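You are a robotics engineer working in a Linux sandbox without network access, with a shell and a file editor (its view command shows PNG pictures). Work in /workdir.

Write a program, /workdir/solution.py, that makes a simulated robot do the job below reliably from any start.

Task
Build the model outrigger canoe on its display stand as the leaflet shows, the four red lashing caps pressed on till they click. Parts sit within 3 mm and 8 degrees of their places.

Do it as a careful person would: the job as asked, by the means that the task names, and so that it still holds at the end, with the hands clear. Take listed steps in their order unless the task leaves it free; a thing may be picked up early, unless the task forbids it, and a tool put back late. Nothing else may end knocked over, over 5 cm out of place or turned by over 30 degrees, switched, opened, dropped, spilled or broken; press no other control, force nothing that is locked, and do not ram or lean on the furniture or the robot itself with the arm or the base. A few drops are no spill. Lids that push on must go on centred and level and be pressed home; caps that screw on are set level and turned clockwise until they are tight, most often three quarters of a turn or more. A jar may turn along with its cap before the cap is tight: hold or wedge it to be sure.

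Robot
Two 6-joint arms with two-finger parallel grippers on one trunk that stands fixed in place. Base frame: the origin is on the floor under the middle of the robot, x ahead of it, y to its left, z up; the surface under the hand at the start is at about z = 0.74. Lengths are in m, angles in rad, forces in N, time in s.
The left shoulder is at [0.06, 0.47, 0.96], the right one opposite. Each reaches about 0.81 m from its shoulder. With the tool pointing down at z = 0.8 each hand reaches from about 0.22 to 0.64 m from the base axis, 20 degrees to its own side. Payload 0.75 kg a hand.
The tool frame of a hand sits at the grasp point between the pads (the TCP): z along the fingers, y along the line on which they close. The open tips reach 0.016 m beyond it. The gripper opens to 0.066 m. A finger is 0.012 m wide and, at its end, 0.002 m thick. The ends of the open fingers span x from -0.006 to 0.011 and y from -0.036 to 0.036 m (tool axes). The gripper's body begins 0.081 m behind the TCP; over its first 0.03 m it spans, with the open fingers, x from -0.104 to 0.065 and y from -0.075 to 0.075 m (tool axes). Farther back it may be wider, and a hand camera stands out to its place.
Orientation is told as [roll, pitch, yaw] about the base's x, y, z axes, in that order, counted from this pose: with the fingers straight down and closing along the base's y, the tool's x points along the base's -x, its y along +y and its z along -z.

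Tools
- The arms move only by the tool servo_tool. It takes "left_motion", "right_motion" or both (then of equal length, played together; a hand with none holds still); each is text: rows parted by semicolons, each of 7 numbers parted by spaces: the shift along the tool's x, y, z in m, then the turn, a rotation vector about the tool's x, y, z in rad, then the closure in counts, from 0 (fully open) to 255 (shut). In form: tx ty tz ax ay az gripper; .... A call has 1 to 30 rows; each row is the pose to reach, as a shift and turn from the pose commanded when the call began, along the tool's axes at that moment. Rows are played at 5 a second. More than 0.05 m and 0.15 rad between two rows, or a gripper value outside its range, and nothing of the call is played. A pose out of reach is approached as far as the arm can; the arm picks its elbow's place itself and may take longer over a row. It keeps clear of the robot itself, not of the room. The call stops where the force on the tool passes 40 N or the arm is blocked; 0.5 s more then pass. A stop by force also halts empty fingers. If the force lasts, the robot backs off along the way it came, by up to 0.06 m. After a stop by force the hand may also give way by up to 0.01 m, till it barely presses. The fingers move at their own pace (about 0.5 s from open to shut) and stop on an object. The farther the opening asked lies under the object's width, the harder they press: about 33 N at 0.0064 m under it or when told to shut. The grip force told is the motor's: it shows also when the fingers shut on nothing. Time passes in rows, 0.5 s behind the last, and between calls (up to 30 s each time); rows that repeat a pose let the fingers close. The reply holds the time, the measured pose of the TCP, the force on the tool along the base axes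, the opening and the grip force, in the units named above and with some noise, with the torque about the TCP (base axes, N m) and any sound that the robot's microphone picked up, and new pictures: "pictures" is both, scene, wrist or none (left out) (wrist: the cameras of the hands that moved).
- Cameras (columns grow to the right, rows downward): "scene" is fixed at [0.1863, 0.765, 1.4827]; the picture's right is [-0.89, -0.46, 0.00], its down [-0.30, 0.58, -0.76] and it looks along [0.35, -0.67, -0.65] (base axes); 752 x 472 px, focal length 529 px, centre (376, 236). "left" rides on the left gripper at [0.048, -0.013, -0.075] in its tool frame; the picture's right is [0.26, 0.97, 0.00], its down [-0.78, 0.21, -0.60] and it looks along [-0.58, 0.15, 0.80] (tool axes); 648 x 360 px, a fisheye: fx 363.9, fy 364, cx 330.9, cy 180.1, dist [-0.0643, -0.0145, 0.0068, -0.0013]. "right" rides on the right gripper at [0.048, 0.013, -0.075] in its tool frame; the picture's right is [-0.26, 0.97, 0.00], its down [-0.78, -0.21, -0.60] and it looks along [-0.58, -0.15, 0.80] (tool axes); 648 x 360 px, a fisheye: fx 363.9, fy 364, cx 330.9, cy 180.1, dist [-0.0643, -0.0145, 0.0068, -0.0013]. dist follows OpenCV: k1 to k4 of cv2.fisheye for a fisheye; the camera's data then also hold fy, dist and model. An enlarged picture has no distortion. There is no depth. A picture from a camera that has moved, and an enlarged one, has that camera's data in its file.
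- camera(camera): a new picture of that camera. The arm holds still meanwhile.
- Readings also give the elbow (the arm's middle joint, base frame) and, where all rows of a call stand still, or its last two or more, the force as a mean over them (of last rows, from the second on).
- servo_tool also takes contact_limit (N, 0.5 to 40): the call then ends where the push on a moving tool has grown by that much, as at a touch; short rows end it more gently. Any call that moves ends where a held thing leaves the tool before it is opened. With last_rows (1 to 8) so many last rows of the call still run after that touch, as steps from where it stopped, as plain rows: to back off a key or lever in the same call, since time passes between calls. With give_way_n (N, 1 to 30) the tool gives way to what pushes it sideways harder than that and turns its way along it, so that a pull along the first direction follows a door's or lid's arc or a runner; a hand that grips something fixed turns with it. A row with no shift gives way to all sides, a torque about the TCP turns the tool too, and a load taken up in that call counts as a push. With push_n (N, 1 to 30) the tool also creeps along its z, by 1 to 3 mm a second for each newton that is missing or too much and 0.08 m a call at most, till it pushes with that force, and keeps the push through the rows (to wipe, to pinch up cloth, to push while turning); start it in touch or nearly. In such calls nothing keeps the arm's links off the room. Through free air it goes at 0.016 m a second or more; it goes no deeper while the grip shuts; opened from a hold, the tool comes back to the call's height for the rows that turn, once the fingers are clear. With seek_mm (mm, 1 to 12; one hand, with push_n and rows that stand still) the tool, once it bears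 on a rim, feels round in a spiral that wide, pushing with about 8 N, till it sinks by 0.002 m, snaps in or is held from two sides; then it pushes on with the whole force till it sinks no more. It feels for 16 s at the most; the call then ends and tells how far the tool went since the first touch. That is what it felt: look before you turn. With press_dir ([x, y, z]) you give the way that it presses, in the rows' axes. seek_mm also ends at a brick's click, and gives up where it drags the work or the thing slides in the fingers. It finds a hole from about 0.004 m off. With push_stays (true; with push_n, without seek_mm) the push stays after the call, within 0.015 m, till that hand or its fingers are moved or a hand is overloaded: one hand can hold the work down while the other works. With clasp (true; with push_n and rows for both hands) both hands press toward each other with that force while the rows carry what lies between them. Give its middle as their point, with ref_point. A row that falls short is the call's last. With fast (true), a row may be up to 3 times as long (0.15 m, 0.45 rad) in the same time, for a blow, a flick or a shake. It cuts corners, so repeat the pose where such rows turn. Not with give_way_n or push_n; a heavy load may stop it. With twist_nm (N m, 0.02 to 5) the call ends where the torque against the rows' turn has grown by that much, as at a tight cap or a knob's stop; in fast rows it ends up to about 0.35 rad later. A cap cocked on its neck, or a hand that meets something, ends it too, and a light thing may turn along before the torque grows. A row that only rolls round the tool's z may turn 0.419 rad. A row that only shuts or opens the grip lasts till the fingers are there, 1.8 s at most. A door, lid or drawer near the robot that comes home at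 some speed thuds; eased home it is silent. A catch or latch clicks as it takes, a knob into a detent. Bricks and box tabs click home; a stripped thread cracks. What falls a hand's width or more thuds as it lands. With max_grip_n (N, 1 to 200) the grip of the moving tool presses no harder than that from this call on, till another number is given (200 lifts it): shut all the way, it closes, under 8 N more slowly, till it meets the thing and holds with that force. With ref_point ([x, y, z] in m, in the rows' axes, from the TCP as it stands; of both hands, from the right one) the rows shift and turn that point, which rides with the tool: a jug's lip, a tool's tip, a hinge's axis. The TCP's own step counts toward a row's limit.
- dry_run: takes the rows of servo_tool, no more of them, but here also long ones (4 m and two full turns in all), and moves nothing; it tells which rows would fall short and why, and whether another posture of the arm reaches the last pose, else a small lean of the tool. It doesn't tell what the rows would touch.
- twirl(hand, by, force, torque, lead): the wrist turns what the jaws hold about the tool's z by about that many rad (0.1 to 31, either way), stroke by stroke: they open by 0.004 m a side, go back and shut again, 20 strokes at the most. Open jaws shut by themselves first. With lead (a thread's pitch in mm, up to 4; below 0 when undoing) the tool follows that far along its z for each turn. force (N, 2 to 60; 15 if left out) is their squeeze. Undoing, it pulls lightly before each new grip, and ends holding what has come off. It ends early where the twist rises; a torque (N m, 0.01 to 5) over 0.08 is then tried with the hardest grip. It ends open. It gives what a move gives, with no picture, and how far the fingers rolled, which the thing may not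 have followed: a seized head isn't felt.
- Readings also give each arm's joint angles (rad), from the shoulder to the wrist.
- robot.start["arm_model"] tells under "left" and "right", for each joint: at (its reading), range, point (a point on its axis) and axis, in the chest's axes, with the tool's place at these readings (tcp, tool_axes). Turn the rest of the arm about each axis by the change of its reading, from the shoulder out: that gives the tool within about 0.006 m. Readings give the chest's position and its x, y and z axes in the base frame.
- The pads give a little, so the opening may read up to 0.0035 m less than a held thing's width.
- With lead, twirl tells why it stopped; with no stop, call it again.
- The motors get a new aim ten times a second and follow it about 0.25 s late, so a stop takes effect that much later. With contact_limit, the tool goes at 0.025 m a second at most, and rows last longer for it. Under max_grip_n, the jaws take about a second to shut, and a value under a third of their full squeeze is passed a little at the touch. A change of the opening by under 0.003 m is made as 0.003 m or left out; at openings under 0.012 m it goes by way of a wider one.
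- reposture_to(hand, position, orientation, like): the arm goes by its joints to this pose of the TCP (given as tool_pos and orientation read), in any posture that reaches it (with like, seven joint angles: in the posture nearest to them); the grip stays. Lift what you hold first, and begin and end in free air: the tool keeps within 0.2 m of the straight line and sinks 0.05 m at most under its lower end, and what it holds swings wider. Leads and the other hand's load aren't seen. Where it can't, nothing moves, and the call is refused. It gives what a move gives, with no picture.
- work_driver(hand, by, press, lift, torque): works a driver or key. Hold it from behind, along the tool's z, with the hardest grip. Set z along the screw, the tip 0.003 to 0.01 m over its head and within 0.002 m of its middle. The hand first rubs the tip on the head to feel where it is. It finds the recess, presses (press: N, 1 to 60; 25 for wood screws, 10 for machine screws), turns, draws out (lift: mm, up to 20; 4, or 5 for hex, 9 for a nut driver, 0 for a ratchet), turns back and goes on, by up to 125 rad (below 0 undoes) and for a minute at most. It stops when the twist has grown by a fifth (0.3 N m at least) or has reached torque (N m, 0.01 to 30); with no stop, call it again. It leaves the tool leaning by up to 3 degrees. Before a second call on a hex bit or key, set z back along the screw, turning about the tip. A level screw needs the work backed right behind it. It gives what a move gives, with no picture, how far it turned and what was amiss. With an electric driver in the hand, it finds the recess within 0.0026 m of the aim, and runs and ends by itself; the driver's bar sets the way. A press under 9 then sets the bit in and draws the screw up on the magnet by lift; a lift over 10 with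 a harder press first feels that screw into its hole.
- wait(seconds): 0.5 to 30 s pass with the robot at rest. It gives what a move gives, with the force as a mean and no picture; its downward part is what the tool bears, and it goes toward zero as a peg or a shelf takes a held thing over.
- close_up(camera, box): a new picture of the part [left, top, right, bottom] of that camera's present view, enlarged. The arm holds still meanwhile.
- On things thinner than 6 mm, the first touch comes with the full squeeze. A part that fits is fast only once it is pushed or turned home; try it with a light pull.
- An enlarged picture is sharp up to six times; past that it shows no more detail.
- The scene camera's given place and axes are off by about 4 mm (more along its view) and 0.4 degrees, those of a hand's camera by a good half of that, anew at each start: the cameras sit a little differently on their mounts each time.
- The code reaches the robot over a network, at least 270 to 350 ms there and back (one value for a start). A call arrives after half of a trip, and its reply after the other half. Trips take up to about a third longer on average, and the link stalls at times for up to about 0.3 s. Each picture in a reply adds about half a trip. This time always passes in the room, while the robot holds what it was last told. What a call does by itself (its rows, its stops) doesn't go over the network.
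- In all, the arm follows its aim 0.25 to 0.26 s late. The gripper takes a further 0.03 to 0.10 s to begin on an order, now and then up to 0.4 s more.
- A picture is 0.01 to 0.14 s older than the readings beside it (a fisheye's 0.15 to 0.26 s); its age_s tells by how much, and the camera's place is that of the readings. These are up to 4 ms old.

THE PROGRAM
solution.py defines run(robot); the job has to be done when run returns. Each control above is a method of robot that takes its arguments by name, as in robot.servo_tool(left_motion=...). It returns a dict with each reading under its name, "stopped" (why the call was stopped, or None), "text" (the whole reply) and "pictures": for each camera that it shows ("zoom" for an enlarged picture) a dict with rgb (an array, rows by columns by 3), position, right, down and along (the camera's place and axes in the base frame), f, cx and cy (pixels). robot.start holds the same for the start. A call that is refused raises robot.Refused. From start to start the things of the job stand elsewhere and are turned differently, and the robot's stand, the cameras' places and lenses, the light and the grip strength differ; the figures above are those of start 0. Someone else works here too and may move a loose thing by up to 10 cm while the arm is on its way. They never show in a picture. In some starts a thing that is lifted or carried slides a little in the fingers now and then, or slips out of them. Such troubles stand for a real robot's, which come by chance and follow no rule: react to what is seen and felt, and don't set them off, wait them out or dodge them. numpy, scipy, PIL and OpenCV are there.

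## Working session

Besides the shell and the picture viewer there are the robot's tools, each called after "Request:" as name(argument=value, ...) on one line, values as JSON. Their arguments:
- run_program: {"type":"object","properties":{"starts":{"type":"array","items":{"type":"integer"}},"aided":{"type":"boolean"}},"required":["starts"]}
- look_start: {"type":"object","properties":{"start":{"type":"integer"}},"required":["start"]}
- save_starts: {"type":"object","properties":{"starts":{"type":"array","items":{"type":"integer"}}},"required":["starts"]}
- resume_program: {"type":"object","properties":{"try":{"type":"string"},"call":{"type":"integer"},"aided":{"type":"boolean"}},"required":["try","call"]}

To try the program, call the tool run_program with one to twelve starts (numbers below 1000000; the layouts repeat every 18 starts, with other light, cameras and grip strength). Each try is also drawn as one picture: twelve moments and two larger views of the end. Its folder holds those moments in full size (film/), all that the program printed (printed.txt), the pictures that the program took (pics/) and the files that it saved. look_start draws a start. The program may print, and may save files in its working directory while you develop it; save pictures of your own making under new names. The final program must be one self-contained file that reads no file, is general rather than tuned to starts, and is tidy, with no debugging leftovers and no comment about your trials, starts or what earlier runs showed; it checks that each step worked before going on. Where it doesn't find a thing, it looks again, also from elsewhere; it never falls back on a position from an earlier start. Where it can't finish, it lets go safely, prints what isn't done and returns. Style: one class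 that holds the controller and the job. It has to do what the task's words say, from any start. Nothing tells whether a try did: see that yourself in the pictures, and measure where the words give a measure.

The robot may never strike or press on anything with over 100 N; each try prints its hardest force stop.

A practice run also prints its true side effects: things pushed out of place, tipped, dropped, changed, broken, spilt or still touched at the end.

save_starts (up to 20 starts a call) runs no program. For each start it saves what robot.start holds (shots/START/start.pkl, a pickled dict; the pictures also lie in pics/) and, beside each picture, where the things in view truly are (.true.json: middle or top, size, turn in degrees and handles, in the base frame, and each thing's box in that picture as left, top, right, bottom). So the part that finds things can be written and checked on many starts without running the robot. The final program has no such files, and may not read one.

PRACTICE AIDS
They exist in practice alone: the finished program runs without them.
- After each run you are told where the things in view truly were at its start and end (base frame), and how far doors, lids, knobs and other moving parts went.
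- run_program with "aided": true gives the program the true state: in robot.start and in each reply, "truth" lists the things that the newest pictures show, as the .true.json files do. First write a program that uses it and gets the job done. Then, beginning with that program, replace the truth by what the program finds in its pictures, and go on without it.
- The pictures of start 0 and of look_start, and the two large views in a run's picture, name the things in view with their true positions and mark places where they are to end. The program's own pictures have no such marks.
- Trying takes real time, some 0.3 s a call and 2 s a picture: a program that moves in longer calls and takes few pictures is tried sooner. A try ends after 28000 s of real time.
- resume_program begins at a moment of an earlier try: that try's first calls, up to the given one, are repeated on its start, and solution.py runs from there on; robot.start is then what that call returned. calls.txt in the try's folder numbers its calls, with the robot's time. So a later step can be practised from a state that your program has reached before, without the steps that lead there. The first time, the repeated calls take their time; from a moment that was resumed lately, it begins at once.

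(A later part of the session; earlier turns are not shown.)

```bash
cd /workdir/src; cat sight.py seek.py
```

```text
from shapes import *

# ------------------------------------------------------------------ edges in pictures

DIRECTIONS = 12
CHANNELS = np.array([[0.35, 0.45, 0.2], [1.5, -1.5, 0], [0.55, 0.55, -1.1]], np.float32)


def camera_frame(picture):
    u, _, v = np.linalg.svd(np.array([picture["right"], picture["down"], picture["along"]]).T)
    return frame(u @ v, picture["position"])


def make_view(picture):
    """A pinhole picture as log brightness and two log colour ratios."""
    rgb = np.asarray(picture["rgb"])
    image = np.log(cv2.GaussianBlur(rgb.astype(np.float32), (0, 0), 0.8) + 14) @ CHANNELS.T
    image[..., 1:] = cv2.GaussianBlur(image[..., 1:], (0, 0), 0.8)
    return Record(rgb=rgb, image=image, f=picture["f"], centre=np.array([picture["cx"], picture["cy"]]) - 0.5,
                  size=np.array(rgb.shape[1::-1]), distances=None, tones=None)


def project(view, points):
    return points[..., :2] / np.maximum(points[..., 2:], 1e-3) * view.f + view.centre


def inside(view, points):
    pixels = project(view, points)
    return (points[..., 2] > 0.03) & (pixels > 4).all(-1) & (pixels < view.size - 5).all(-1)


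def hidden(form, T, points, grow):
    """Which camera-frame points the shape at T hides, with its faces moved out by grow."""
    back = inverse(T)
    eye, rays = back[:3, 3], points @ T[:3, :3]
    lengths = norm(rays, axis=1)
    rays = rays / lengths[:, None]
    centres, radii = form.centres - eye, form.radii + max(grow, 0)
    at = rays @ centres.T
    ray, lump = np.nonzero(((centres**2).sum(1) - at**2 < radii**2) & (at - radii < lengths[:, None]) & (at + radii > 0))
    hit = np.zeros(len(points), bool)
    if len(ray):
        planes = form.planes[lump]
        slope = np.einsum("npk,nk->np", planes[..., :3], rays[ray])
        cross = (grow - planes[..., :3] @ eye - planes[..., 3]) / np.where(slope == 0, 1e-12, slope)
        enter, leave = np.where(slope < 0, cross, 0).max(1), np.where(slope >= 0, cross, np.inf).min(1)
        hit[ray[enter < np.minimum(leave, lengths[ray] - 0.3 * MM)]] = True
    return hit


def unhidden(points, keep, covers):
    for form, T, grow in covers:
        if len(keep):
            keep = keep[~hidden(form, T, points[keep], grow)]
    return keep


def thinned(items, count):
    return items if len(items) <= count else items[np.linspace(0, len(items) - 1, count).astype(int)]


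def outline(view, form, T, covers=(), count=300):
    """Points on those edges of the shape at T (camera frame) that the view should show."""
    E = form.edges
    to_eye = unit(inverse(T)[:3, 3] - (E[:, 0] + E[:, 1]) / 2)
    one, two = (E[:, 2] * to_eye).sum(1), (E[:, 3] * to_eye).sum(1)
    rim = ((one > 0) != (two > 0)) & (E[:, 3].any(1) | (one > 0.2))
    edge = np.nonzero(rim | (one > 0.05) & (two > 0.05) & form.sharp)[0]
    a, b = apply(T, E[edge, 0]), apply(T, E[edge, 1])
    lengths = norm(np.cross(b - a, unit(a + b)), axis=1) * view.f / np.maximum((a + b)[:, 2] / 2, 0.04)
    run = np.r_[0, np.cumsum(lengths)]
    at = np.arange(2, run[-1], 4)
    k = np.searchsorted(run, at) - 1
    edge, share = edge[k], (at - run[k]) / lengths[k]
    local = E[edge, 0] + share[:, None] * (E[edge, 1] - E[edge, 0])
    points = apply(T, local)
    shown = inside(view, points)
    for cut in form.cuts:
        shown &= ~((local > cut[:, 0]) & (local < cut[:, 1])).all(1)
    keep = thinned(unhidden(points, thinned(np.nonzero(shown)[0], 2 * count), [(form, T, -0.2 * MM), *covers]), count)
    edge, points = edge[keep], points[keep]
    ways = unit(E[edge, 1] - E[edge, 0])
    pixels = project(view, points)
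    along = unit(project(view, points + 1e-4 * ways @ T[:3, :3].T) - pixels)
    return Record(edge=edge, share=share[keep], local=local[keep], ways=ways, points=points, pixels=pixels, normals=along[:, ::-1] * [-1, 1])


def emphasis(normals):
    """Weights for edge points that let each direction count alike, so that the ends of a long thing matter as much as its sides."""
    weights = (normals @ np.linalg.inv(normals.T @ normals + (4 + 0.03 * len(normals)) * np.eye(2)) * normals).sum(1)
    return weights / weights.sum()


def pixel_motion(view, points):
    """The motion in pixels of camera-frame points per twist of them in that frame."""
    x, y, z = points.T
    gain = view.f / z
    per_shift = np.stack([np.c_[gain, 0 * z, -gain * x / z], np.c_[0 * z, gain, -gain * y / z]], 1)
    return np.concatenate([per_shift, np.cross(points[:, None], per_shift)], 2)


def edge_distances(view):
    """For each direction, every pixel's distance to the nearest edge of that direction."""
    if view.distances is None:
        smooth = cv2.GaussianBlur(view.image, (0, 0), 0.9)
        gx, gy = (cv2.Sobel(smooth, cv2.CV_32F, *order, scale=1 / 8) for order in ((1, 0), (0, 1)))
        a, b, c = (gx * gx).sum(2), (gx * gy).sum(2), (gy * gy).sum(2)
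        turn, size = np.arctan2(2 * b, a - c) / 2, 8000 * np.sqrt((a + c + np.hypot(a - c, 2 * b)) / 2)
        low = max(100, 3.2 * np.median(size[::4, ::4]))
        edges = cv2.Canny(*[np.clip(size * f(turn), -32000, 32000).astype(np.int16) for f in (np.cos, np.sin)], low, 1.7 * low, L2gradient=True) > 0
        aligned = [np.abs((turn * DIRECTIONS / np.pi - i + DIRECTIONS / 2) % DIRECTIONS - DIRECTIONS / 2) < 1.1 for i in range(DIRECTIONS)]
        view.distances = np.stack([np.minimum(cv2.distanceTransform((~(edges & m)).astype(np.uint8), cv2.DIST_L2, 3), 250) for m in aligned])
    return view.distances


def closeness(view, pixels, normals, tolerance):
    """From 1 where a point lies on an edge of its direction down to 0 at the tolerance."""
    direction = np.round(np.arctan2(normals[..., 1], normals[..., 0]) * DIRECTIONS / np.pi).astype(int) % DIRECTIONS
    at = np.round(pixels).astype(int)
    held = np.clip(at, 0, view.size - 1)
    near = 1 - (edge_distances(view)[direction, held[..., 1], held[..., 0]] / tolerance) ** 2
    return np.where((at == held).all(-1), np.maximum(near, 0), 0.15)


def hunt(view, pixels, normals, motion, covariance, budget=8000):
    """Searches, from coarse to fine, for the change that lays pixels + motion @ change on edges."""
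    some = thinned(np.arange(len(pixels)), 160)
    pixels, normals, motion = pixels[some], normals[some], motion[some]
    variance, axes = np.linalg.eigh(covariance)
    basis = axes * np.sqrt(np.maximum(variance, 0))
    across = np.einsum("ni,nij->nj", normals, motion) @ basis
    variance, axes = np.linalg.eigh(across.T @ across / len(pixels))
    basis, reach = basis @ axes[:, :-9:-1], np.sqrt(np.maximum(variance[:-9:-1], 1e-9))
    if reach[0] < 1.2:
        return np.zeros(len(basis))
    moves, step = (motion @ basis).astype(np.float32), 2.0
    while np.prod(2 * np.floor(3 * reach / step + 0.3) + 1) > budget:
        step *= 1.1
    grid = np.meshgrid(*[np.arange(-n, n + 1) * step / r for r, n in zip(reach, np.floor(3 * reach / step + 0.3))])
    tries = np.stack(grid, -1).reshape(-1, len(reach))
    tries, random = tries[(tries**2).sum(1) < 14], np.random.default_rng(0)
    while True:
        moved = pixels + (moves @ tries.T.astype(np.float32)).transpose(2, 0, 1)
        score = closeness(view, moved, normals, 1.5 * step + 1).mean(1) - 0.005 * (tries**2).sum(1)
        if step < 1.6:
            return basis @ tries[score.argmax()]
        best, rest = [], tries[np.argsort(-score)[:400]]
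        while len(rest) and len(best) < 24:
            best.append(rest[0])
            rest = rest[norm((rest - rest[0]) * reach, axis=1) > 0.8 * step]
        scatter = random.normal(size=(len(best), 60, len(reach))) * np.minimum(0.45 * step / reach, 0.6)
        tries, step = np.concatenate([best, (np.array(best)[:, None] + scatter).reshape(-1, len(reach))]), step * 0.65


def crossings(view, pixels, normals, reach):
    """The offsets and strengths of the edges that cross each point's normal."""
    steps = np.arange(-reach - 2, reach + 3, dtype=np.float32)
    lines = [cv2.remap(view.image, ((pixels + a * normals[:, ::-1] * [1, -1])[:, None] + steps[:, None] * normals[:, None]).astype(np.float32),
                       None, cv2.INTER_LINEAR, borderMode=cv2.BORDER_REPLICATE) for a in (-3, -1.5, 0, 1.5, 3)]
    mean = sum(lines) / len(lines)
    slope, sideways = norm(mean[:, 2:] - mean[:, :-2], axis=2) / 2, norm(lines[3] - lines[1], axis=2)[:, 2:-2] / 3
    a, b, c = slope[:, :-2], slope[:, 1:-1], slope[:, 2:]
    peak = (b >= a) & (b > c)
    offsets = steps[2:-2] + np.where(peak, (a - c) / np.minimum(2 * (a - 2 * b + c), -1e-9), 0)
    return offsets, peak * np.clip((b - 0.008) / 0.05, 0, 1) * np.clip(1.6 - 2 * sideways / (b + 1e-6), 0, 1)


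def nearest_crossing(offsets, strengths, expected, width):
    """For each point the likeliest of its crossings, and how far to trust it."""
    odds = strengths * np.exp(-0.5 * ((offsets - expected[:, None]) / width) ** 2)
    best = np.arange(len(odds)), odds.argmax(1)
    return offsets[best], odds[best] / (odds.sum(1) + 0.15)


# ------------------------------------------------------------------ finding a shape anywhere in a picture

BEARINGS = np.array([rotation(Z * 2.4 * i) @ [math.sqrt(1 - z * z), 0, z] for i, z in enumerate(np.linspace(-0.995, 0.995, 200))])
EDGE, AHEAD, SKIN, AROUND = slice(0, 64), slice(64, 128), slice(128, 168), slice(168, 192)


def tone_maps(view):
    """For each tone, how likely each pixel has it."""
    if view.tones is None:
        odds = np.array([np.exp(-0.5 * (((view.image - np.float32(view.table + mean)) / np.float32(wide)) ** 2) @ np.ones(3, np.float32))
                         for mean, wide in TONES.values()])
        view.tones = odds / (odds + odds[0] + 0.01)
    return view.tones


def open_pixels(view, covers):
    """The pixels that none of the covers fills."""
    mask = np.ones(view.size[::-1], np.uint8)
    for form, T, _ in covers:
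        for lump in form.lumps:
            points = apply(T, lump)
            if points[:, 2].max() > 0.02:
                points[:, 2] = np.maximum(points[:, 2], 0.012)
                cv2.fillConvexPoly(mask, cv2.convexHull(project(view, points).astype(np.int32)), 0)
    return np.pad(cv2.erode(mask, np.ones((7, 7), np.uint8))[2:-2, 2:-2], 2) > 0


def template(form, bearing):
    """What shows of a shape from one bearing, as points with a tone: on its edges, just ahead on these, on its skin and around it."""
    if bearing not in form.templates:
        R = swing(BEARINGS[bearing], -Z)
        T = frame(R, Z * 0.35 - R @ form.centre)
        line = outline(Record(f=900, centre=np.full(2, 4000), size=np.full(2, 8000)), form, T)
        edge = np.searchsorted(np.cumsum(emphasis(line.normals)), np.linspace(0.004, 0.996, EDGE.stop))
        facing = np.nonzero((form.normals @ BEARINGS[bearing] > 0.3) & (form.tones > 0))[0]
        shown = unhidden(apply(T, form.skin), thinned(facing, 160), [(form, T, -0.2 * MM)])
        inward = unit(form.centres[norm(form.centres - form.skin[shown, None], axis=2).argmin(1)] - form.skin[shown])
        around = np.concatenate([line.points + side * 4 * MM * np.c_[line.normals, 0 * line.share] for side in (-1, 1)])
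        around = apply(inverse(T), around[~hidden(form, T, 2 * around, 2 * MM)])
        parts = ((line.local[edge], 0), (line.local[edge] + MM * line.ways[edge], 0),
                 (form.skin[shown] + 0.7 * MM * inward, form.tones[shown]), (around, form.tone))
        form.templates[bearing] = np.concatenate([
            np.resize(thinned(np.c_[points, tone + 0 * points[:, 0]], part.stop - part.start), (part.stop - part.start, 4))
            for (points, tone), part in zip(parts, (EDGE, AHEAD, SKIN, AROUND))], dtype=np.float32)
    return form.templates[bearing]


def likeness(view, free, form, poses, tolerance):
    """For each pose (camera frame): how well the shape's edges and its tones match the free pixels, and the share that lies on those."""
    R, p = poses[:, :3, :3].astype(np.float32), poses[:, :3, 3].astype(np.float32)
    bearings, which = np.unique(((np.einsum("nji,nj->ni", R, -p) - form.centre) @ BEARINGS.T).argmax(1), return_inverse=True)
    model = np.array([template(form, bearing) for bearing in bearings])[which]
    pixels = project(view, model[..., :3] @ R.transpose(0, 2, 1) + p[:, None])
    x, y = np.moveaxis(np.clip(pixels + 0.5, 0, view.size - 1).astype(int), -1, 0)
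    shown, values = free[y, x], tone_maps(view)[model[..., 3].astype(int), y, x]
    values[:, EDGE] = closeness(view, pixels[:, EDGE], (pixels[:, AHEAD] - pixels[:, EDGE])[..., ::-1] * [-1, 1], tolerance)
    edges, skin, around = [(values * shown)[:, part].sum(1) / (shown[:, part].sum(1) + 0.1) for part in (EDGE, SKIN, AROUND)]
    return np.c_[edges, skin - 0.6 * around, shown[:, EDGE].mean(1)]


def merit(likes):
    """One number from the three that likeness gives; what is hidden counts as a mediocre match."""
    return 0.4 + (likes[..., :2] @ [0.6, 0.4] - 0.4) * likes[..., 2]


def best_poses(view, free, form, poses, axes, shift, turn, pivot, count=20):
    """Keeps the poses (camera frame) that match best and improves them, in steps that start at shift (mm) and turn about the axes.

    Gives the distinct poses that are left, the best first, and their likeness.
    """
    random, shift, turn = np.random.default_rng(0), np.broadcast_to(shift, 3) * MM, np.broadcast_to(turn, 3)
    gain = view.f / np.median(norm(poses[:, :3, 3], axis=1))
    reach, scale = max(shift.max(), turn.max() * form.radius / 2), 1.0
    marks = form.centre + form.radius * np.r_[np.eye(3), np.zeros((1, 3))] * 0.5
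    while True:
        likes = np.concatenate([likeness(view, free, form, part, 2 + scale * reach * gain) for part in np.array_split(poses, len(poses) // 1500 + 1)])
        rest, best = np.argsort(-merit(likes))[:40 * count], []
        spots = marks @ poses[:, :3, :3].transpose(0, 2, 1) + poses[:, None, :3, 3]
        while len(rest) and len(best) < count:
            best.append(rest[0])
            rest = rest[norm(spots[rest] - spots[rest[0]], axis=2).mean(1) > max(1.5 * scale * reach, 0.25 * form.radius)]
        poses, scale = poses[best], scale * 0.62
        if scale * reach * gain < 0.5:
            return poses, likes[best]
        steps = random.normal(size=(len(poses), 40, 6)) * np.r_[shift, turn] * scale * np.linspace(0, 1.8, 40)[:, None]
        steps, poses = steps.reshape(-1, 6), np.repeat(poses, 40, 0)
        fixed = poses[:, :3, :3] @ pivot + poses[:, :3, 3]
        poses[:, :3, :3] = Rotation.from_rotvec(steps[:, 3:] @ axes.T).as_matrix() @ poses[:, :3, :3]
        poses[:, :3, 3] = fixed + steps[:, :3] @ axes.T - poses[:, :3, :3] @ pivot
from hands import *

WORK_AREA = np.array([[0.21, -0.66], [0.76, 0.66]])


class Seek(Hands):
    # -------------------------------------------------------------- finding things

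    def overview(self, hand):
        """A wide picture of what the hand's camera sees in front of the fingers; it also tells the table's colour."""
        camera = self.arms[hand].camera
        view = self.photograph(camera, apply(self.pose(camera), unit(np.array([0, -0.25, 1]))), 0.57)
        pixels = np.argwhere(self.free_pixels(view)[::8, ::8])[:, ::-1] * 8
        spots = self.rays_to(view, pixels, TABLE)[:, :2]
        x, y = pixels[((spots > WORK_AREA[0] + 0.1) & (spots < WORK_AREA[1] - 0.08)).all(1)].T
        if len(x) > 100:
            camera.table = view.table = np.median(view.image[y, x], 0)
        return view

    def free_pixels(self, view, ignored=()):
        return open_pixels(view, [(form, T, grow) for thing, form, T, grow in self.covers(view) if not any(thing is t for t in ignored)])

    def rays_to(self, view, pixels, heights):
        """Where the rays through these pixels come down to these heights."""
        eye = self.pose(view.camera)
        rays = np.c_[(pixels - view.centre) / view.f, np.ones(len(pixels))] @ eye[:3, :3].T
        return eye[:3, 3] + rays * ((heights - eye[2, 3]) / np.minimum(rays[:, 2], -1e-3))[:, None]

    def on_table(self, view, name, rests, count=6000):
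        """The poses (camera frame) on the table, lying in one of these ways, in which the view may show a part, and their likeness."""
        form, free, back = KINDS[name].form, self.free_pixels(view), inverse(self.pose(view.camera))
        pixels = np.argwhere((tone_maps(view)[form.tone] > 0.8) & free)[:, ::-1]
        spots = self.rays_to(view, pixels, TABLE)[:, :2]
        pixels = pixels[((spots > WORK_AREA[0]) & (spots < WORK_AREA[1])).all(1)]
        if len(pixels) < 30:
            return []
        turning = len(KINDS[name].turns) <= 2 or len(rests) > 1
        poses = np.array(rests)[self.random.integers(len(rests), size=count)]
        poses[:, :3] = Rotation.from_rotvec(self.random.uniform(0, 2 * np.pi * turning, (count, 1)) * Z).as_matrix() @ poses[:, :3]
        points = np.einsum("nij,nj->ni", poses[:, :3, :3], self.random.choice(form.skin[form.tones == form.tone], count)) + poses[:, :3, 3]
        poses[:, :3, 3] += self.rays_to(view, self.random.choice(pixels, count), TABLE + points[:, 2]) - points
        step = 0.22 * form.radius / MM + 2
        poses, _ = best_poses(view, free, form, back @ poses, back[:3, :3], [step, step, 0], [0, 0, 0.35 * turning], form.centre)
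        return list(zip(*best_poses(view, free, form, poses, back[:3, :3], [3, 3, 5], [0.05, 0.05, 0.03], form.centre, 12)))

    def in_rack(self, view, name):
        """The same for a part that stands in its rack."""
        rack, apart, height, lean = SLOTS[name]
        if not self.the(rack).found:
            return []
        form, back = KINDS[name].form, inverse(self.pose(view.camera))
        free = self.free_pixels(view, [thing for thing in self.things if thing.kind.endswith("rack")])
        poses = np.array([back @ self.pose(self.the(rack)) @ placed(x, 0, height) @ turn @ frame(rotation(Y * lean))
                          for x in (-apart, apart) for turn in KINDS[rack].turns[:2 // len(KINDS[name].turns)]])
        return list(zip(*best_poses(view, free, form, poses, back[:3, :3], 2.5, 0.05, 0 * Z)))

    def confirm(self, view, thing, T, racked):
        """Checks in an enlarged picture that the thing is at T (camera frame), and enters it there if so."""
        memory, camera = self.remember(), view.camera
        self.put(thing, camera, T)
        middle = self.middle(thing)
        self.loosen(thing, [1, 1, 6], [0.05, 0.05, 0.03], frame(swing(Z, unit(middle - self.pose(camera)[:3, 3])), middle))
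        score = self.look(camera, [thing], margin=0.008)[0]
        self.attach(thing, None)
        if racked:
            rack, apart, height, _ = SLOTS[thing.kind]
            slots = [self.pose(self.the(rack)) @ placed(x, 0, height) for x in (-apart, apart)]
            slot = min((slot[:3, 3] for slot in slots), key=lambda slot: norm(slot - thing.T[:3, 3]))
            fits = self.assume(thing, frame(thing.T[:3, :3], slot), 1.5, 1, self.the(rack))
        else:
            fits = self.assume(thing, self.resting(thing), [99, 99, 0.4], [0.004, 0.004, 9])
        self.note("confirm", thing.kind, round(score, 2), fits, round(self.chi), (self.middle(thing) * 1e3).round())
        if not (score > 0.55 and (fits or thing.kind == "platform")):
            self.restore(memory)
        return thing.found

    def scan(self, hand, fallen=False):
        """Looks for all the things whose place isn't known, from where the hand is."""
        view = self.overview(hand)
        back = inverse(self.pose(view.camera))
        known = [thing for thing in self.things if thing.found and thing.parent is None and inside(view, apply(back, self.middle(thing)))]
        if known:
            memory, scores = self.remember(), self.align(view, known[:6])
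            self.note("known", scores)
            if np.isnan(scores).all() or np.nanmean(scores) < 0.5:
                self.restore(memory)
        for name in dict.fromkeys(thing.kind for thing in self.things if not thing.found):
            spec, missing = KINDS[name], [thing for thing in self.things if thing.kind == name and not thing.found]
            options = [(T, like, True) for T, like in self.in_rack(view, name)] if name in SLOTS else []
            if fallen or name == "prow" or name not in SLOTS:
                options += [(T, like, False) for T, like in self.on_table(view, name, spec.rests if fallen or name == "prow" else spec.rests[:1])]
            tried = []
            for T, like, racked in sorted(options, key=lambda option: -merit(option[1])):
                middle = apply(T, spec.form.centre)
                if missing and merit(like) > 0.6 and like[2] > 0.7 and all(norm(np.cross(middle, ray)) > 0.009 + 0.2 * spec.form.radius for ray in tried):
                    tried.append(unit(middle))
                    self.note("  try", name, like)
                    if self.confirm(view, missing[0], T, racked):
                        missing.pop(0)
```

```bash
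cd /workdir/src; cat core.py
```

```text
from kit import *


class Setback(Exception):
    """A step did not go as planned."""


class Core:
    def __init__(self, robot):
        self.robot, self.reading = robot, robot.start
        self.covariance, self.things, self.arms, self.nodes = np.zeros((0, 0)), [], {}, []
        self.random, self.steps = np.random.default_rng(0), leaflet()
        self.scene = self.camera("scene", None, camera_frame(robot.start["pictures"]["scene"]), spread([4, 4, 7], 0.007))
        for hand in HANDS:
            arm = self.arms[hand] = Record(
                hand=hand, base=self.node(None, frame(p=SHOULDER[hand]), spread([5, 5, 2], 0.006)),
                offset=np.zeros(6), offset_at=self.reserve(np.diag([0.02, 0.012, 0.015, 0.05, 0.04, 0.03]) ** 2),
                wobble=np.zeros(6), wobble_at=self.reserve(np.diag(WOBBLE) ** 2),
                aim=None, closure=0, lag=LAG.copy(), seen_from=self.joints(hand), load=None)
            mount = inverse(self.read_tool(hand)) @ camera_frame(robot.start["pictures"][hand])
            arm.camera = self.camera(hand, arm, mount, spread([1.8, 1.8, 2.8], 0.004))

    # -------------------------------------------------------------- where things are
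    # One Kalman filter holds the errors of the arms and cameras and the pose of every thing.

    def reserve(self, covariance):
        first = len(self.covariance)
        self.covariance = np.pad(self.covariance, (0, 6))
        self.covariance[first:, first:] = covariance
        return slice(first, first + 6)

    def node(self, parent, T, covariance, **fields):
        self.nodes.append(Record(parent=parent, T=T, at=self.reserve(covariance), **fields))
        return self.nodes[-1]

    def camera(self, name, parent, T, covariance):
        picture = self.robot.start["pictures"][name]
        return self.node(parent, T, covariance, name=name, table=None, size=np.array(np.shape(picture["rgb"])[1::-1]),
                         focal=np.array([picture["f"], picture.get("fy", picture["f"])]),
                         centre=np.array([picture["cx"], picture["cy"]]), dist=picture.get("dist") if parent else None)

    def add(self, name, form=None):
        self.things.append(self.node(None, np.eye(4), np.zeros((6, 6)), kind=name, form=form or KINDS[name].form, found=False, step=None))
        return self.things[-1]

    def the(self, name):
        return next(thing for thing in self.things if thing.kind == name)

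    def read_tool(self, hand):
        R = Rotation.from_euler("xyz", self.reading[hand + "_orientation"]).as_matrix() @ DOWN
        return frame(R, self.reading[hand + "_tool_pos"])

    def joints(self, hand):
        return joints_for(hand, self.read_tool(hand))

    def frames(self, hand, q):
        """Where the joints and the tool truly are when the joints read q."""
        arm = self.arms[hand]
        return arm.base.T @ frame(p=-SHOULDER[hand]) @ links(hand, q + arm.offset + arm.wobble)

    def solve(self, hand, T):
        """What the joints read when the tool truly is at T."""
        arm = self.arms[hand]
        return joints_for(hand, shifted(inverse(arm.base.T) @ T, SHOULDER[hand])) - arm.offset - arm.wobble

    def tool(self, hand):
        return self.frames(hand, self.joints(hand))[-1]

    def opening(self, hand):
        return self.reading[hand + "_grip_width"]

    def pose(self, node):
        """The pose in the base frame of an arm's tool, a camera or a thing."""
        if node is None:
            return np.eye(4)
        return self.tool(node.hand) if hasattr(node, "hand") else self.pose(node.parent) @ node.T

    def middle(self, thing):
        return apply(self.pose(thing), thing.form.centre)

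    def sensitivity(self, node):
        """The node's twist, in its own frame, per change of the filter's state."""
        J = np.zeros((6, len(self.covariance)))
        if hasattr(node, "hand"):
            J[:, node.offset_at] = J[:, node.wobble_at] = jacobian(node.hand, self.joints(node.hand) + node.offset)
            J[:, node.base.at] = adjoint(inverse(self.pose(node)) @ node.base.T)
        elif node is not None:
            J = adjoint(inverse(node.T)) @ self.sensitivity(node.parent)
            if node.at:
                J[:, node.at] += np.eye(6)
        return J

    def nudge(self, change):
        for arm in self.arms.values():
            arm.offset, arm.wobble = arm.offset + change[arm.offset_at], arm.wobble + change[arm.wobble_at]
        for node in self.nodes:
            node.T = node.T @ twist(change[node.at])

    def remember(self):
        keys = "T", "parent", "found", "offset", "wobble"
        return [(node, {key: vars(node)[key] for key in keys if key in vars(node)}) for node in (*self.nodes, *self.arms.values())], self.covariance.copy()

    def restore(self, memory):
        for node, values in memory[0]:
            vars(node).update(values)
        self.covariance = memory[1].copy()

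    def loosen(self, thing, shift, turn, about=None):
        """Adds doubt about a thing's pose: in mm and rad along the base axes, or the axes of the frame about."""
        A = adjoint(inverse(self.pose(thing)) @ (frame(p=self.middle(thing)) if about is None else about))
        self.covariance[thing.at, thing.at] += A @ spread(shift, turn) @ A.T

    def put(self, thing, parent, T):
        """Sets a thing's pose on its parent, forgetting what was known of it."""
        thing.parent, thing.T, thing.found = parent, T, True
        self.covariance[thing.at] = self.covariance[:, thing.at] = 0

    def attach(self, thing, parent):
        """Lets a thing ride on another parent from now on."""
        T = inverse(self.pose(parent)) @ self.pose(thing)
        F = np.eye(len(self.covariance))
        F[thing.at] = self.sensitivity(thing) - adjoint(inverse(T)) @ self.sensitivity(parent)
        thing.parent, thing.T, self.covariance = parent, T, F @ self.covariance @ F.T

    def assume(self, thing, W, shift, turn, host=None):
        """Takes it that a thing is at W, within these mm and rad along the base axes, unless that is at odds with what is known."""
        T = self.pose(thing)
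        about = frame(p=self.middle(thing))
        back = inverse(about)
        J = adjoint(back @ T) @ self.sensitivity(thing) - adjoint(back @ self.pose(host)) @ self.sensitivity(host)
        miss, K = untwist(back @ W @ inverse(T) @ about), self.covariance @ J.T
        weights = np.linalg.inv(J @ K + spread(shift, turn))
        self.chi=miss @ weights @ miss
        if miss @ weights @ miss > 25:
            return False
        self.nudge(K @ weights @ miss)
        self.covariance = self.covariance - K @ weights @ K.T
        return True

    def age(self, arm):
        """The part of the joints' errors that depends on the posture changes as the arm moves."""
        q = self.joints(arm.hand)
        keep, arm.seen_from = math.exp(-0.01 - norm(q - arm.seen_from) / 1.5), q
        arm.wobble = arm.wobble * keep
        self.covariance[arm.wobble_at] *= keep
        self.covariance[:, arm.wobble_at] *= keep
        self.covariance[arm.wobble_at, arm.wobble_at] += np.diag(WOBBLE) ** 2 * (1 - keep**2)

    # -------------------------------------------------------------- seeing

    def photograph(self, camera, points, margin=0.008):
        """An enlarged picture around these points."""
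        for arm in self.arms.values():
            self.age(arm)
        local = apply(inverse(self.pose(camera)), np.atleast_2d(points))
        off = np.minimum(np.arccos(unit(local)[:, 2]), 1.1)
        bent = np.tan(off) if camera.dist is None else off * np.polyval([*camera.dist[::-1], 1], off**2)
        pixels = unit(local[:, :2]) * bent[:, None] * camera.focal + camera.centre
        middle = np.clip((pixels.min(0) + pixels.max(0)) / 2, 12, camera.size - 12)
        halves = np.abs(pixels - middle).max(0) + margin * camera.focal / norm(local, axis=1).min()
        if camera.dist is None:
            halves = camera.size * np.clip((halves / camera.size).max(), 0.06, 0.5)
            middle = np.clip(middle, halves, camera.size - halves)
        else:
            half = np.clip(halves.max(), 36, 250)
            middle[0] = np.clip(middle[0], half, camera.size[0] - half)
            halves = np.minimum(half, np.minimum(middle, camera.size - middle))
        reply = self.robot.close_up(camera=camera.name, box=[int(round(x)) for x in (*(middle - halves), *(middle + halves))])
        view = make_view(reply["pictures"]["zoom"])
        view.camera, view.table = camera, camera.table
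        return view

    def fingers(self, arm):
        """The two fingers, as things that ride on the arm."""
        return [Record(kind=None, form=form, parent=arm, T=frame(p=Y * side * self.opening(arm.hand) / 2), at=None) for side, form in FINGERS.items()]

    def bodies(self, eye):
        """All that can stand in the way of a camera: the thing, its shape, its pose and a margin."""
        found = [(thing, thing.form, self.pose(thing), 0.0) for thing in self.things if thing.found]
        for hand, arm in self.arms.items():
            frames = self.frames(hand, self.joints(hand))
            found += [("finger", finger.form, frames[-1] @ finger.T, 0.8 * MM) for finger in self.fingers(arm)]
            if eye is not arm.camera:
                found += [("arm", BODY[hand], frames[-1], 0.0), *[("arm", form, frames[i], 0.0) for i, form in LIMBS.items()]]
        return found

    def covers(self, view):
        """The bodies in the view, with their poses in the camera's frame."""
        back = inverse(self.pose(view.camera))
        corner = math.atan(norm(np.maximum(np.abs(view.centre), np.abs(view.size - view.centre))) / view.f)
        found = [(thing, form, back @ T, grow) for thing, form, T, grow in self.bodies(view.camera)]
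        return [item for item, p in zip(found, [apply(T, form.centre) for _, form, T, _ in found])
                if norm(p) < item[1].radius or math.acos(p[2] / norm(p)) < corner + math.asin(item[1].radius / norm(p))]

    def outlines(self, view, things, count=300):
        back, covers = inverse(self.pose(view.camera)), self.covers(view)
        lines = []
        for thing in things:
            T = back @ self.pose(thing)
            way = unit(apply(T, thing.form.centre))
            near = [(form, W, grow) for other, form, W, grow in covers if other is not thing and (thing.kind or other != "finger")
                    and norm(np.cross(apply(W, form.centre), way)) < form.radius + 1.5 * thing.form.radius]
            lines.append(outline(view, thing.form, T, near, count))
            lines[-1].T = T
        return lines

    def seen_sensitivity(self, view, things, lines):
        camera = self.sensitivity(view.camera)
        return np.vstack([adjoint(line.T) @ self.sensitivity(thing) - camera for thing, line in zip(things, lines)])

    def align(self, view, things):
        """Lays the things' outlines on the view's edges and updates the filter.

        Gives the share of each thing's outline that is matched, or NaN for one that is out of sight.
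        """
        total, size = np.zeros(len(self.covariance)), 6 * len(things)
        blocks = [slice(i, i + 6) for i in range(0, size, 6)]
        for share in (1, 0.08):
            lines = self.outlines(view, things, 150)
            if sum(len(line.points) for line in lines) < 15:
                return np.full(len(things), np.nan)
            J = self.seen_sensitivity(view, things, lines)
            S = J @ self.covariance @ J.T
            motion = np.concatenate([pixel_motion(view, line.points) @ np.eye(size)[block] for line, block in zip(lines, blocks)])
            change = hunt(view, *[np.concatenate([vars(line)[key] for line in lines]) for key in ("pixels", "normals")], motion, S * share)
            if not change.any():
                break
            step = self.covariance @ J.T @ np.linalg.solve(S + 1e-12 * np.eye(size), change)
            self.nudge(step)
            total += step
        for reach, width in ((9, 4), (5, 2.2), (4, 1.4)):
            lines = self.outlines(view, things)
            J = self.seen_sensitivity(view, things, lines)
            S, change, found = J @ self.covariance @ J.T, np.zeros(size), []
            for thing, line, block in zip(things, lines, blocks):
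                A = adjoint(line.T @ frame(p=thing.form.centre))
                doubt = 0.12 if thing.kind else 0.3
                depth = np.r_[apply(line.T, thing.form.centre), 0, 0, 0] * doubt * MM / thing.form.radius
                S[block, block] += A @ spread(doubt, doubt * MM / thing.form.levers) @ A.T + np.outer(depth, depth)
                if len(line.points) > 9:
                    rows = np.einsum("ni,nij->nj", line.normals, pixel_motion(view, line.points))
                    found.append((block, rows, emphasis(line.normals), crossings(view, line.pixels, line.normals, reach), 0.25 * MM * view.f / line.points[:, 2]))
            for _ in range(3):
                information, pull, scores = np.zeros((size, size)), np.zeros(size), np.full(len(things), np.nan)
                for block, rows, shares, (offsets, strengths), blur in found:
                    offset, trust = nearest_crossing(offsets, strengths, rows @ change[block], np.hypot(width, 0.7 * blur)[:, None])
                    weighted = rows.T * trust / (4 + 4 * blur**2)
                    information[block, block], pull[block] = weighted @ rows, weighted @ offset
                    scores[block.start // 6] = trust @ shares
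                gain = np.linalg.inv(np.eye(size) + information @ S)
                weights = gain @ (pull + information @ J @ total)
                change = S @ weights - J @ total
            step = self.covariance @ J.T @ weights - total
            self.nudge(step)
            total += step
        K = self.covariance @ J.T
        self.covariance = self.covariance - K @ gain @ information @ K.T
        self.covariance = (self.covariance + self.covariance.T) / 2
        return scores

    # -------------------------------------------------------------- keeping clear

    def rides_on(self, thing, carrier):
        return thing is carrier or getattr(thing, "parent", None) is not None and self.rides_on(thing.parent, carrier)

    def cloud(self, without=()):
        """Points on all the things that are neither held nor among or upon those in without."""
        return np.concatenate([np.zeros((0, 3))] + [
            apply(self.pose(thing), thing.form.skin) for thing in self.things
            if thing.found and not any(self.rides_on(thing, carrier) for carrier in (*without, *self.arms.values()))])

    def arm_cloud(self, hand, q, opening, load=None):
        """Points on an arm and on its load (a shape and its pose in the hand)."""
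        frames = self.frames(hand, q)
        return np.concatenate([apply(frames[-1], gripper_points(hand, opening)), apply(frames[2], LIMBS[2].skin[::12]),
                               *([apply(frames[-1] @ load[1], load[0].skin)] if load else [])])

    def load(self, hand):
        held = self.arms[hand].load
        return held and (held.form, held.T)

    def obstacles(self, hand, without=()):
        other = OTHER[hand]
        held = self.arms[other].load
        load = None if any(held is thing for thing in without) else self.load(other)
        return np.concatenate([self.cloud(without), self.arm_cloud(other, self.joints(other), self.opening(other), load)])

    def clearance(self, hand, q, points, opening, load=None, floor=TABLE):
        """The gap between the arm with its load and the points or the table."""
        frames = self.frames(hand, q)
        tool = frames[-1]
        local = (points - tool[:3, 3]) @ tool[:3, :3]
        gap = min(tip_height(tool, opening) + 6 * MM - floor, body_height(hand, tool) - 4 * MM - floor, gripper_gap(hand, local, opening))
        elbow, way = frames[2][:3, 3], frames[2][:3, 2]
        high = points[points[:, 2] > min(frames[4][2, 3], elbow[2]) - 0.08] - elbow
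        if len(high):
            gap = min(gap, norm(high - np.clip(high @ way, 0, FOREARM)[:, None] * way, axis=1).min() - 0.038)
        if load:
            form, T = load
            local = apply(inverse(T), local)
            local = local[((local > form.corners.min(0) - 0.03) & (local < form.corners.max(0) + 0.03)).all(1)]
            if len(local):
                gap = min(gap, (form.hull[:, :3] @ local.T + form.hull[:, 3:]).max(0).min())
            gap = min(gap, apply(tool @ T, form.corners)[:, 2].min() - floor)
        return gap

    def route(self, hand, goal, opening):
        """Joint waypoints from where the arm is to the goal, clear of everything."""
        start, points, load = self.joints(hand), self.obstacles(hand), self.load(hand)
        ends = [(q, self.clearance(hand, q, points, opening, load)) for q in (start, goal)]
        sweep, known = load[0].radius if load else 0, {}

        def length(a, b):
            return norm((a - b) * [0.6, 0.6, 0.45, 0.25 + sweep, 0.25 + sweep, 0.12 + sweep])

        def free(a, b, margin):
            key = a.tobytes(), b.tobytes(), margin
            if key not in known:
                known[key] = all(
                    self.clearance(hand, q, points, opening, load) > min(margin, *[gap - 1.5 * MM + 0.1 * length(q, end) for end, gap in ends])
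                    for q in self.random.permutation(np.linspace(a, b, int(length(a, b) / 0.015) + 2)))
            return known[key]

        def exits(q):
            T = self.frames(hand, q)[-1]
            inward = unit((SHOULDER[hand] - T[:3, 3]) * [1, 1, 0])
            ways = [Z * 0.04, -T[:3, 2] * 0.06, Z * 0.1, -T[:3, 2] * 0.13, Z * 0.1 + inward * 0.04, Z * 0.2 + inward * 0.1]
            return [q] + [p for p in (self.solve(hand, shifted(T, way)) for way in ways) if leeway(p) > -0.03]

        scatter = self.random.normal(size=(40, 6)) * [0.3, 0.35, 0.3, 0.2, 0.3, 0.3] * np.linspace(0.4, 1.4, 40)[:, None]
        middles = [[]] + [[q] for q in (start + goal) / 2 + scatter - [0, 0.3, 0, 0, 0, 0] if leeway(q) > 0]
        paths = [[start, a, *middle, b, goal] for a, b, middle in itertools.product(exits(start), exits(goal), middles)]
        paths.sort(key=lambda path: sum(map(length, path, path[1:])) + 0.1 * len(path))
        for margin in (20 * MM, 8 * MM):
            for path in paths:
                if all(free(a, b, margin) for a, b in zip([path[0], path[-2], *path[1:-2]], [path[1], path[-1], *path[2:-1]])):
                    return [b for a, b in zip(path, path[1:]) if b is not a]
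        raise Setback("no free way for the %s hand" % hand)

    # -------------------------------------------------------------- moving

    def lag(self, arm, q, way):
        """How far the joints stay off their aims after turning this way; a joint that is to rest gets the middle."""
        lag = arm.lag * self.lag_scale(q)
        return lag.mean(0) + (lag[1] - lag[0]) / 2 * np.clip(way / 1.2e-3, -1, 1)

    @staticmethod
    def lag_scale(q):
        scale = np.ones((2, 6))
        scale[0, 1] = max(0.3, (UPPER_ARM[0] * math.cos(q[1]) + UPPER_ARM[2] * math.sin(q[1]) + FOREARM * math.sin(q[1] + q[2])) / 0.5)
        return scale

    def send(self, hand, aims, **options):
        """Plays these aims for the tool, one a row; a stop is a setback."""
        arm, rows = self.arms[hand], []
        for aim in aims:
            last = rows[-1] if rows else arm.aim
            count = int(max(norm(aim[:3, 3] - last[:3, 3]) / 0.048, angle(aim, last) / 0.145)) + 1
            rows += [between(last, aim, i / count) for i in range(1, count + 1)]
        for first in range(0, len(rows), 30):
            back, part = inverse(arm.aim), rows[first:first + 30]
            text = "; ".join(" ".join("%.6f" % x for x in untwist(back @ row)) + " %d" % arm.closure for row in part)
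            self.reading = self.robot.servo_tool(**{hand + "_motion": text}, **options)
            arm.aim = part[-1]
            if self.reading["stopped"] or any("out of reach" in key for key in self.reading):
                arm.aim = self.read_tool(hand)
                raise Setback("the %s hand was stopped: %s" % (hand, self.reading["stopped"] or "out of reach"))

    def play(self, hand, path, speed=0.2, learn=True, **options):
        """Runs the arm through joint waypoints, aiming ahead of each joint by its lag."""
        arm, start, aims = self.arms[hand], self.joints(hand), []
        for a, b in zip([start, *path], path):
            count = int(norm((b - a) * [0.6, 0.5, 0.4, 0.2, 0.2, 0.2]) / (0.2 * speed)) + 1
            aims += [q - self.lag(arm, q, b - a) for q in np.linspace(a, b, count + 1)[0 if count > 1 and not aims else 1:]]
        aims = np.clip(aims, JOINT_RANGE[0] - 0.06, JOINT_RANGE[1] + 0.025)
        self.send(hand, [tool_at(hand, q) for q in aims], **options)
        if learn and len(path) == 1:
            q, way = self.joints(hand), path[-1] - start
            behind, side = (q - aims[-1]) / self.lag_scale(q), (way > 0).astype(int)
            for joint in np.nonzero((np.abs(way) > 5e-3) & (np.abs(way) < 0.15))[0]:
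                arm.lag[side[joint], joint] += 0.15 * np.clip(behind[side[joint], joint] - arm.lag[side[joint], joint], -0.01, 0.01)

    def travel(self, hand, T, opening=None, speed=0.25):
        """Goes to T around all that is in the way, setting the fingers to the opening meanwhile."""
        goal = self.solve(hand, T)
        if leeway(goal) < -0.04:
            raise Setback("out of the %s hand's reach" % hand)
        path = self.route(hand, goal, max(opening or 0, self.opening(hand)))
        if opening is not None:
            self.arms[hand].closure = int(np.interp(opening, *CLOSURES))
        self.play(hand, path, speed)

    def slide(self, hand, T, speed=0.06, **options):
        """Moves the tool to T on a straight line."""
        start = self.tool(hand)
        count = int(max(norm(T[:3, 3] - start[:3, 3]) / 0.035, angle(T, start) / 0.2)) + 1
        self.play(hand, [self.solve(hand, between(start, T, i / count)) for i in range(1, count + 1)], speed, **options)

    def grip(self, hand, opening, **options):
        arm = self.arms[hand]
        arm.closure = int(np.interp(opening, *CLOSURES))
        self.send(hand, [arm.aim] * 2, **options)

    def anchor(self, hand, q):
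        """Goes to q by the joints, which also makes the arm's aim known."""
        aim = tool_at(hand, q)
        orientation = Rotation.from_matrix(aim[:3, :3] @ DOWN).as_euler("xyz")
        self.reading = self.robot.reposture_to(hand=hand, position=aim[:3, 3].tolist(), orientation=orientation.tolist())
        self.arms[hand].aim = aim
```

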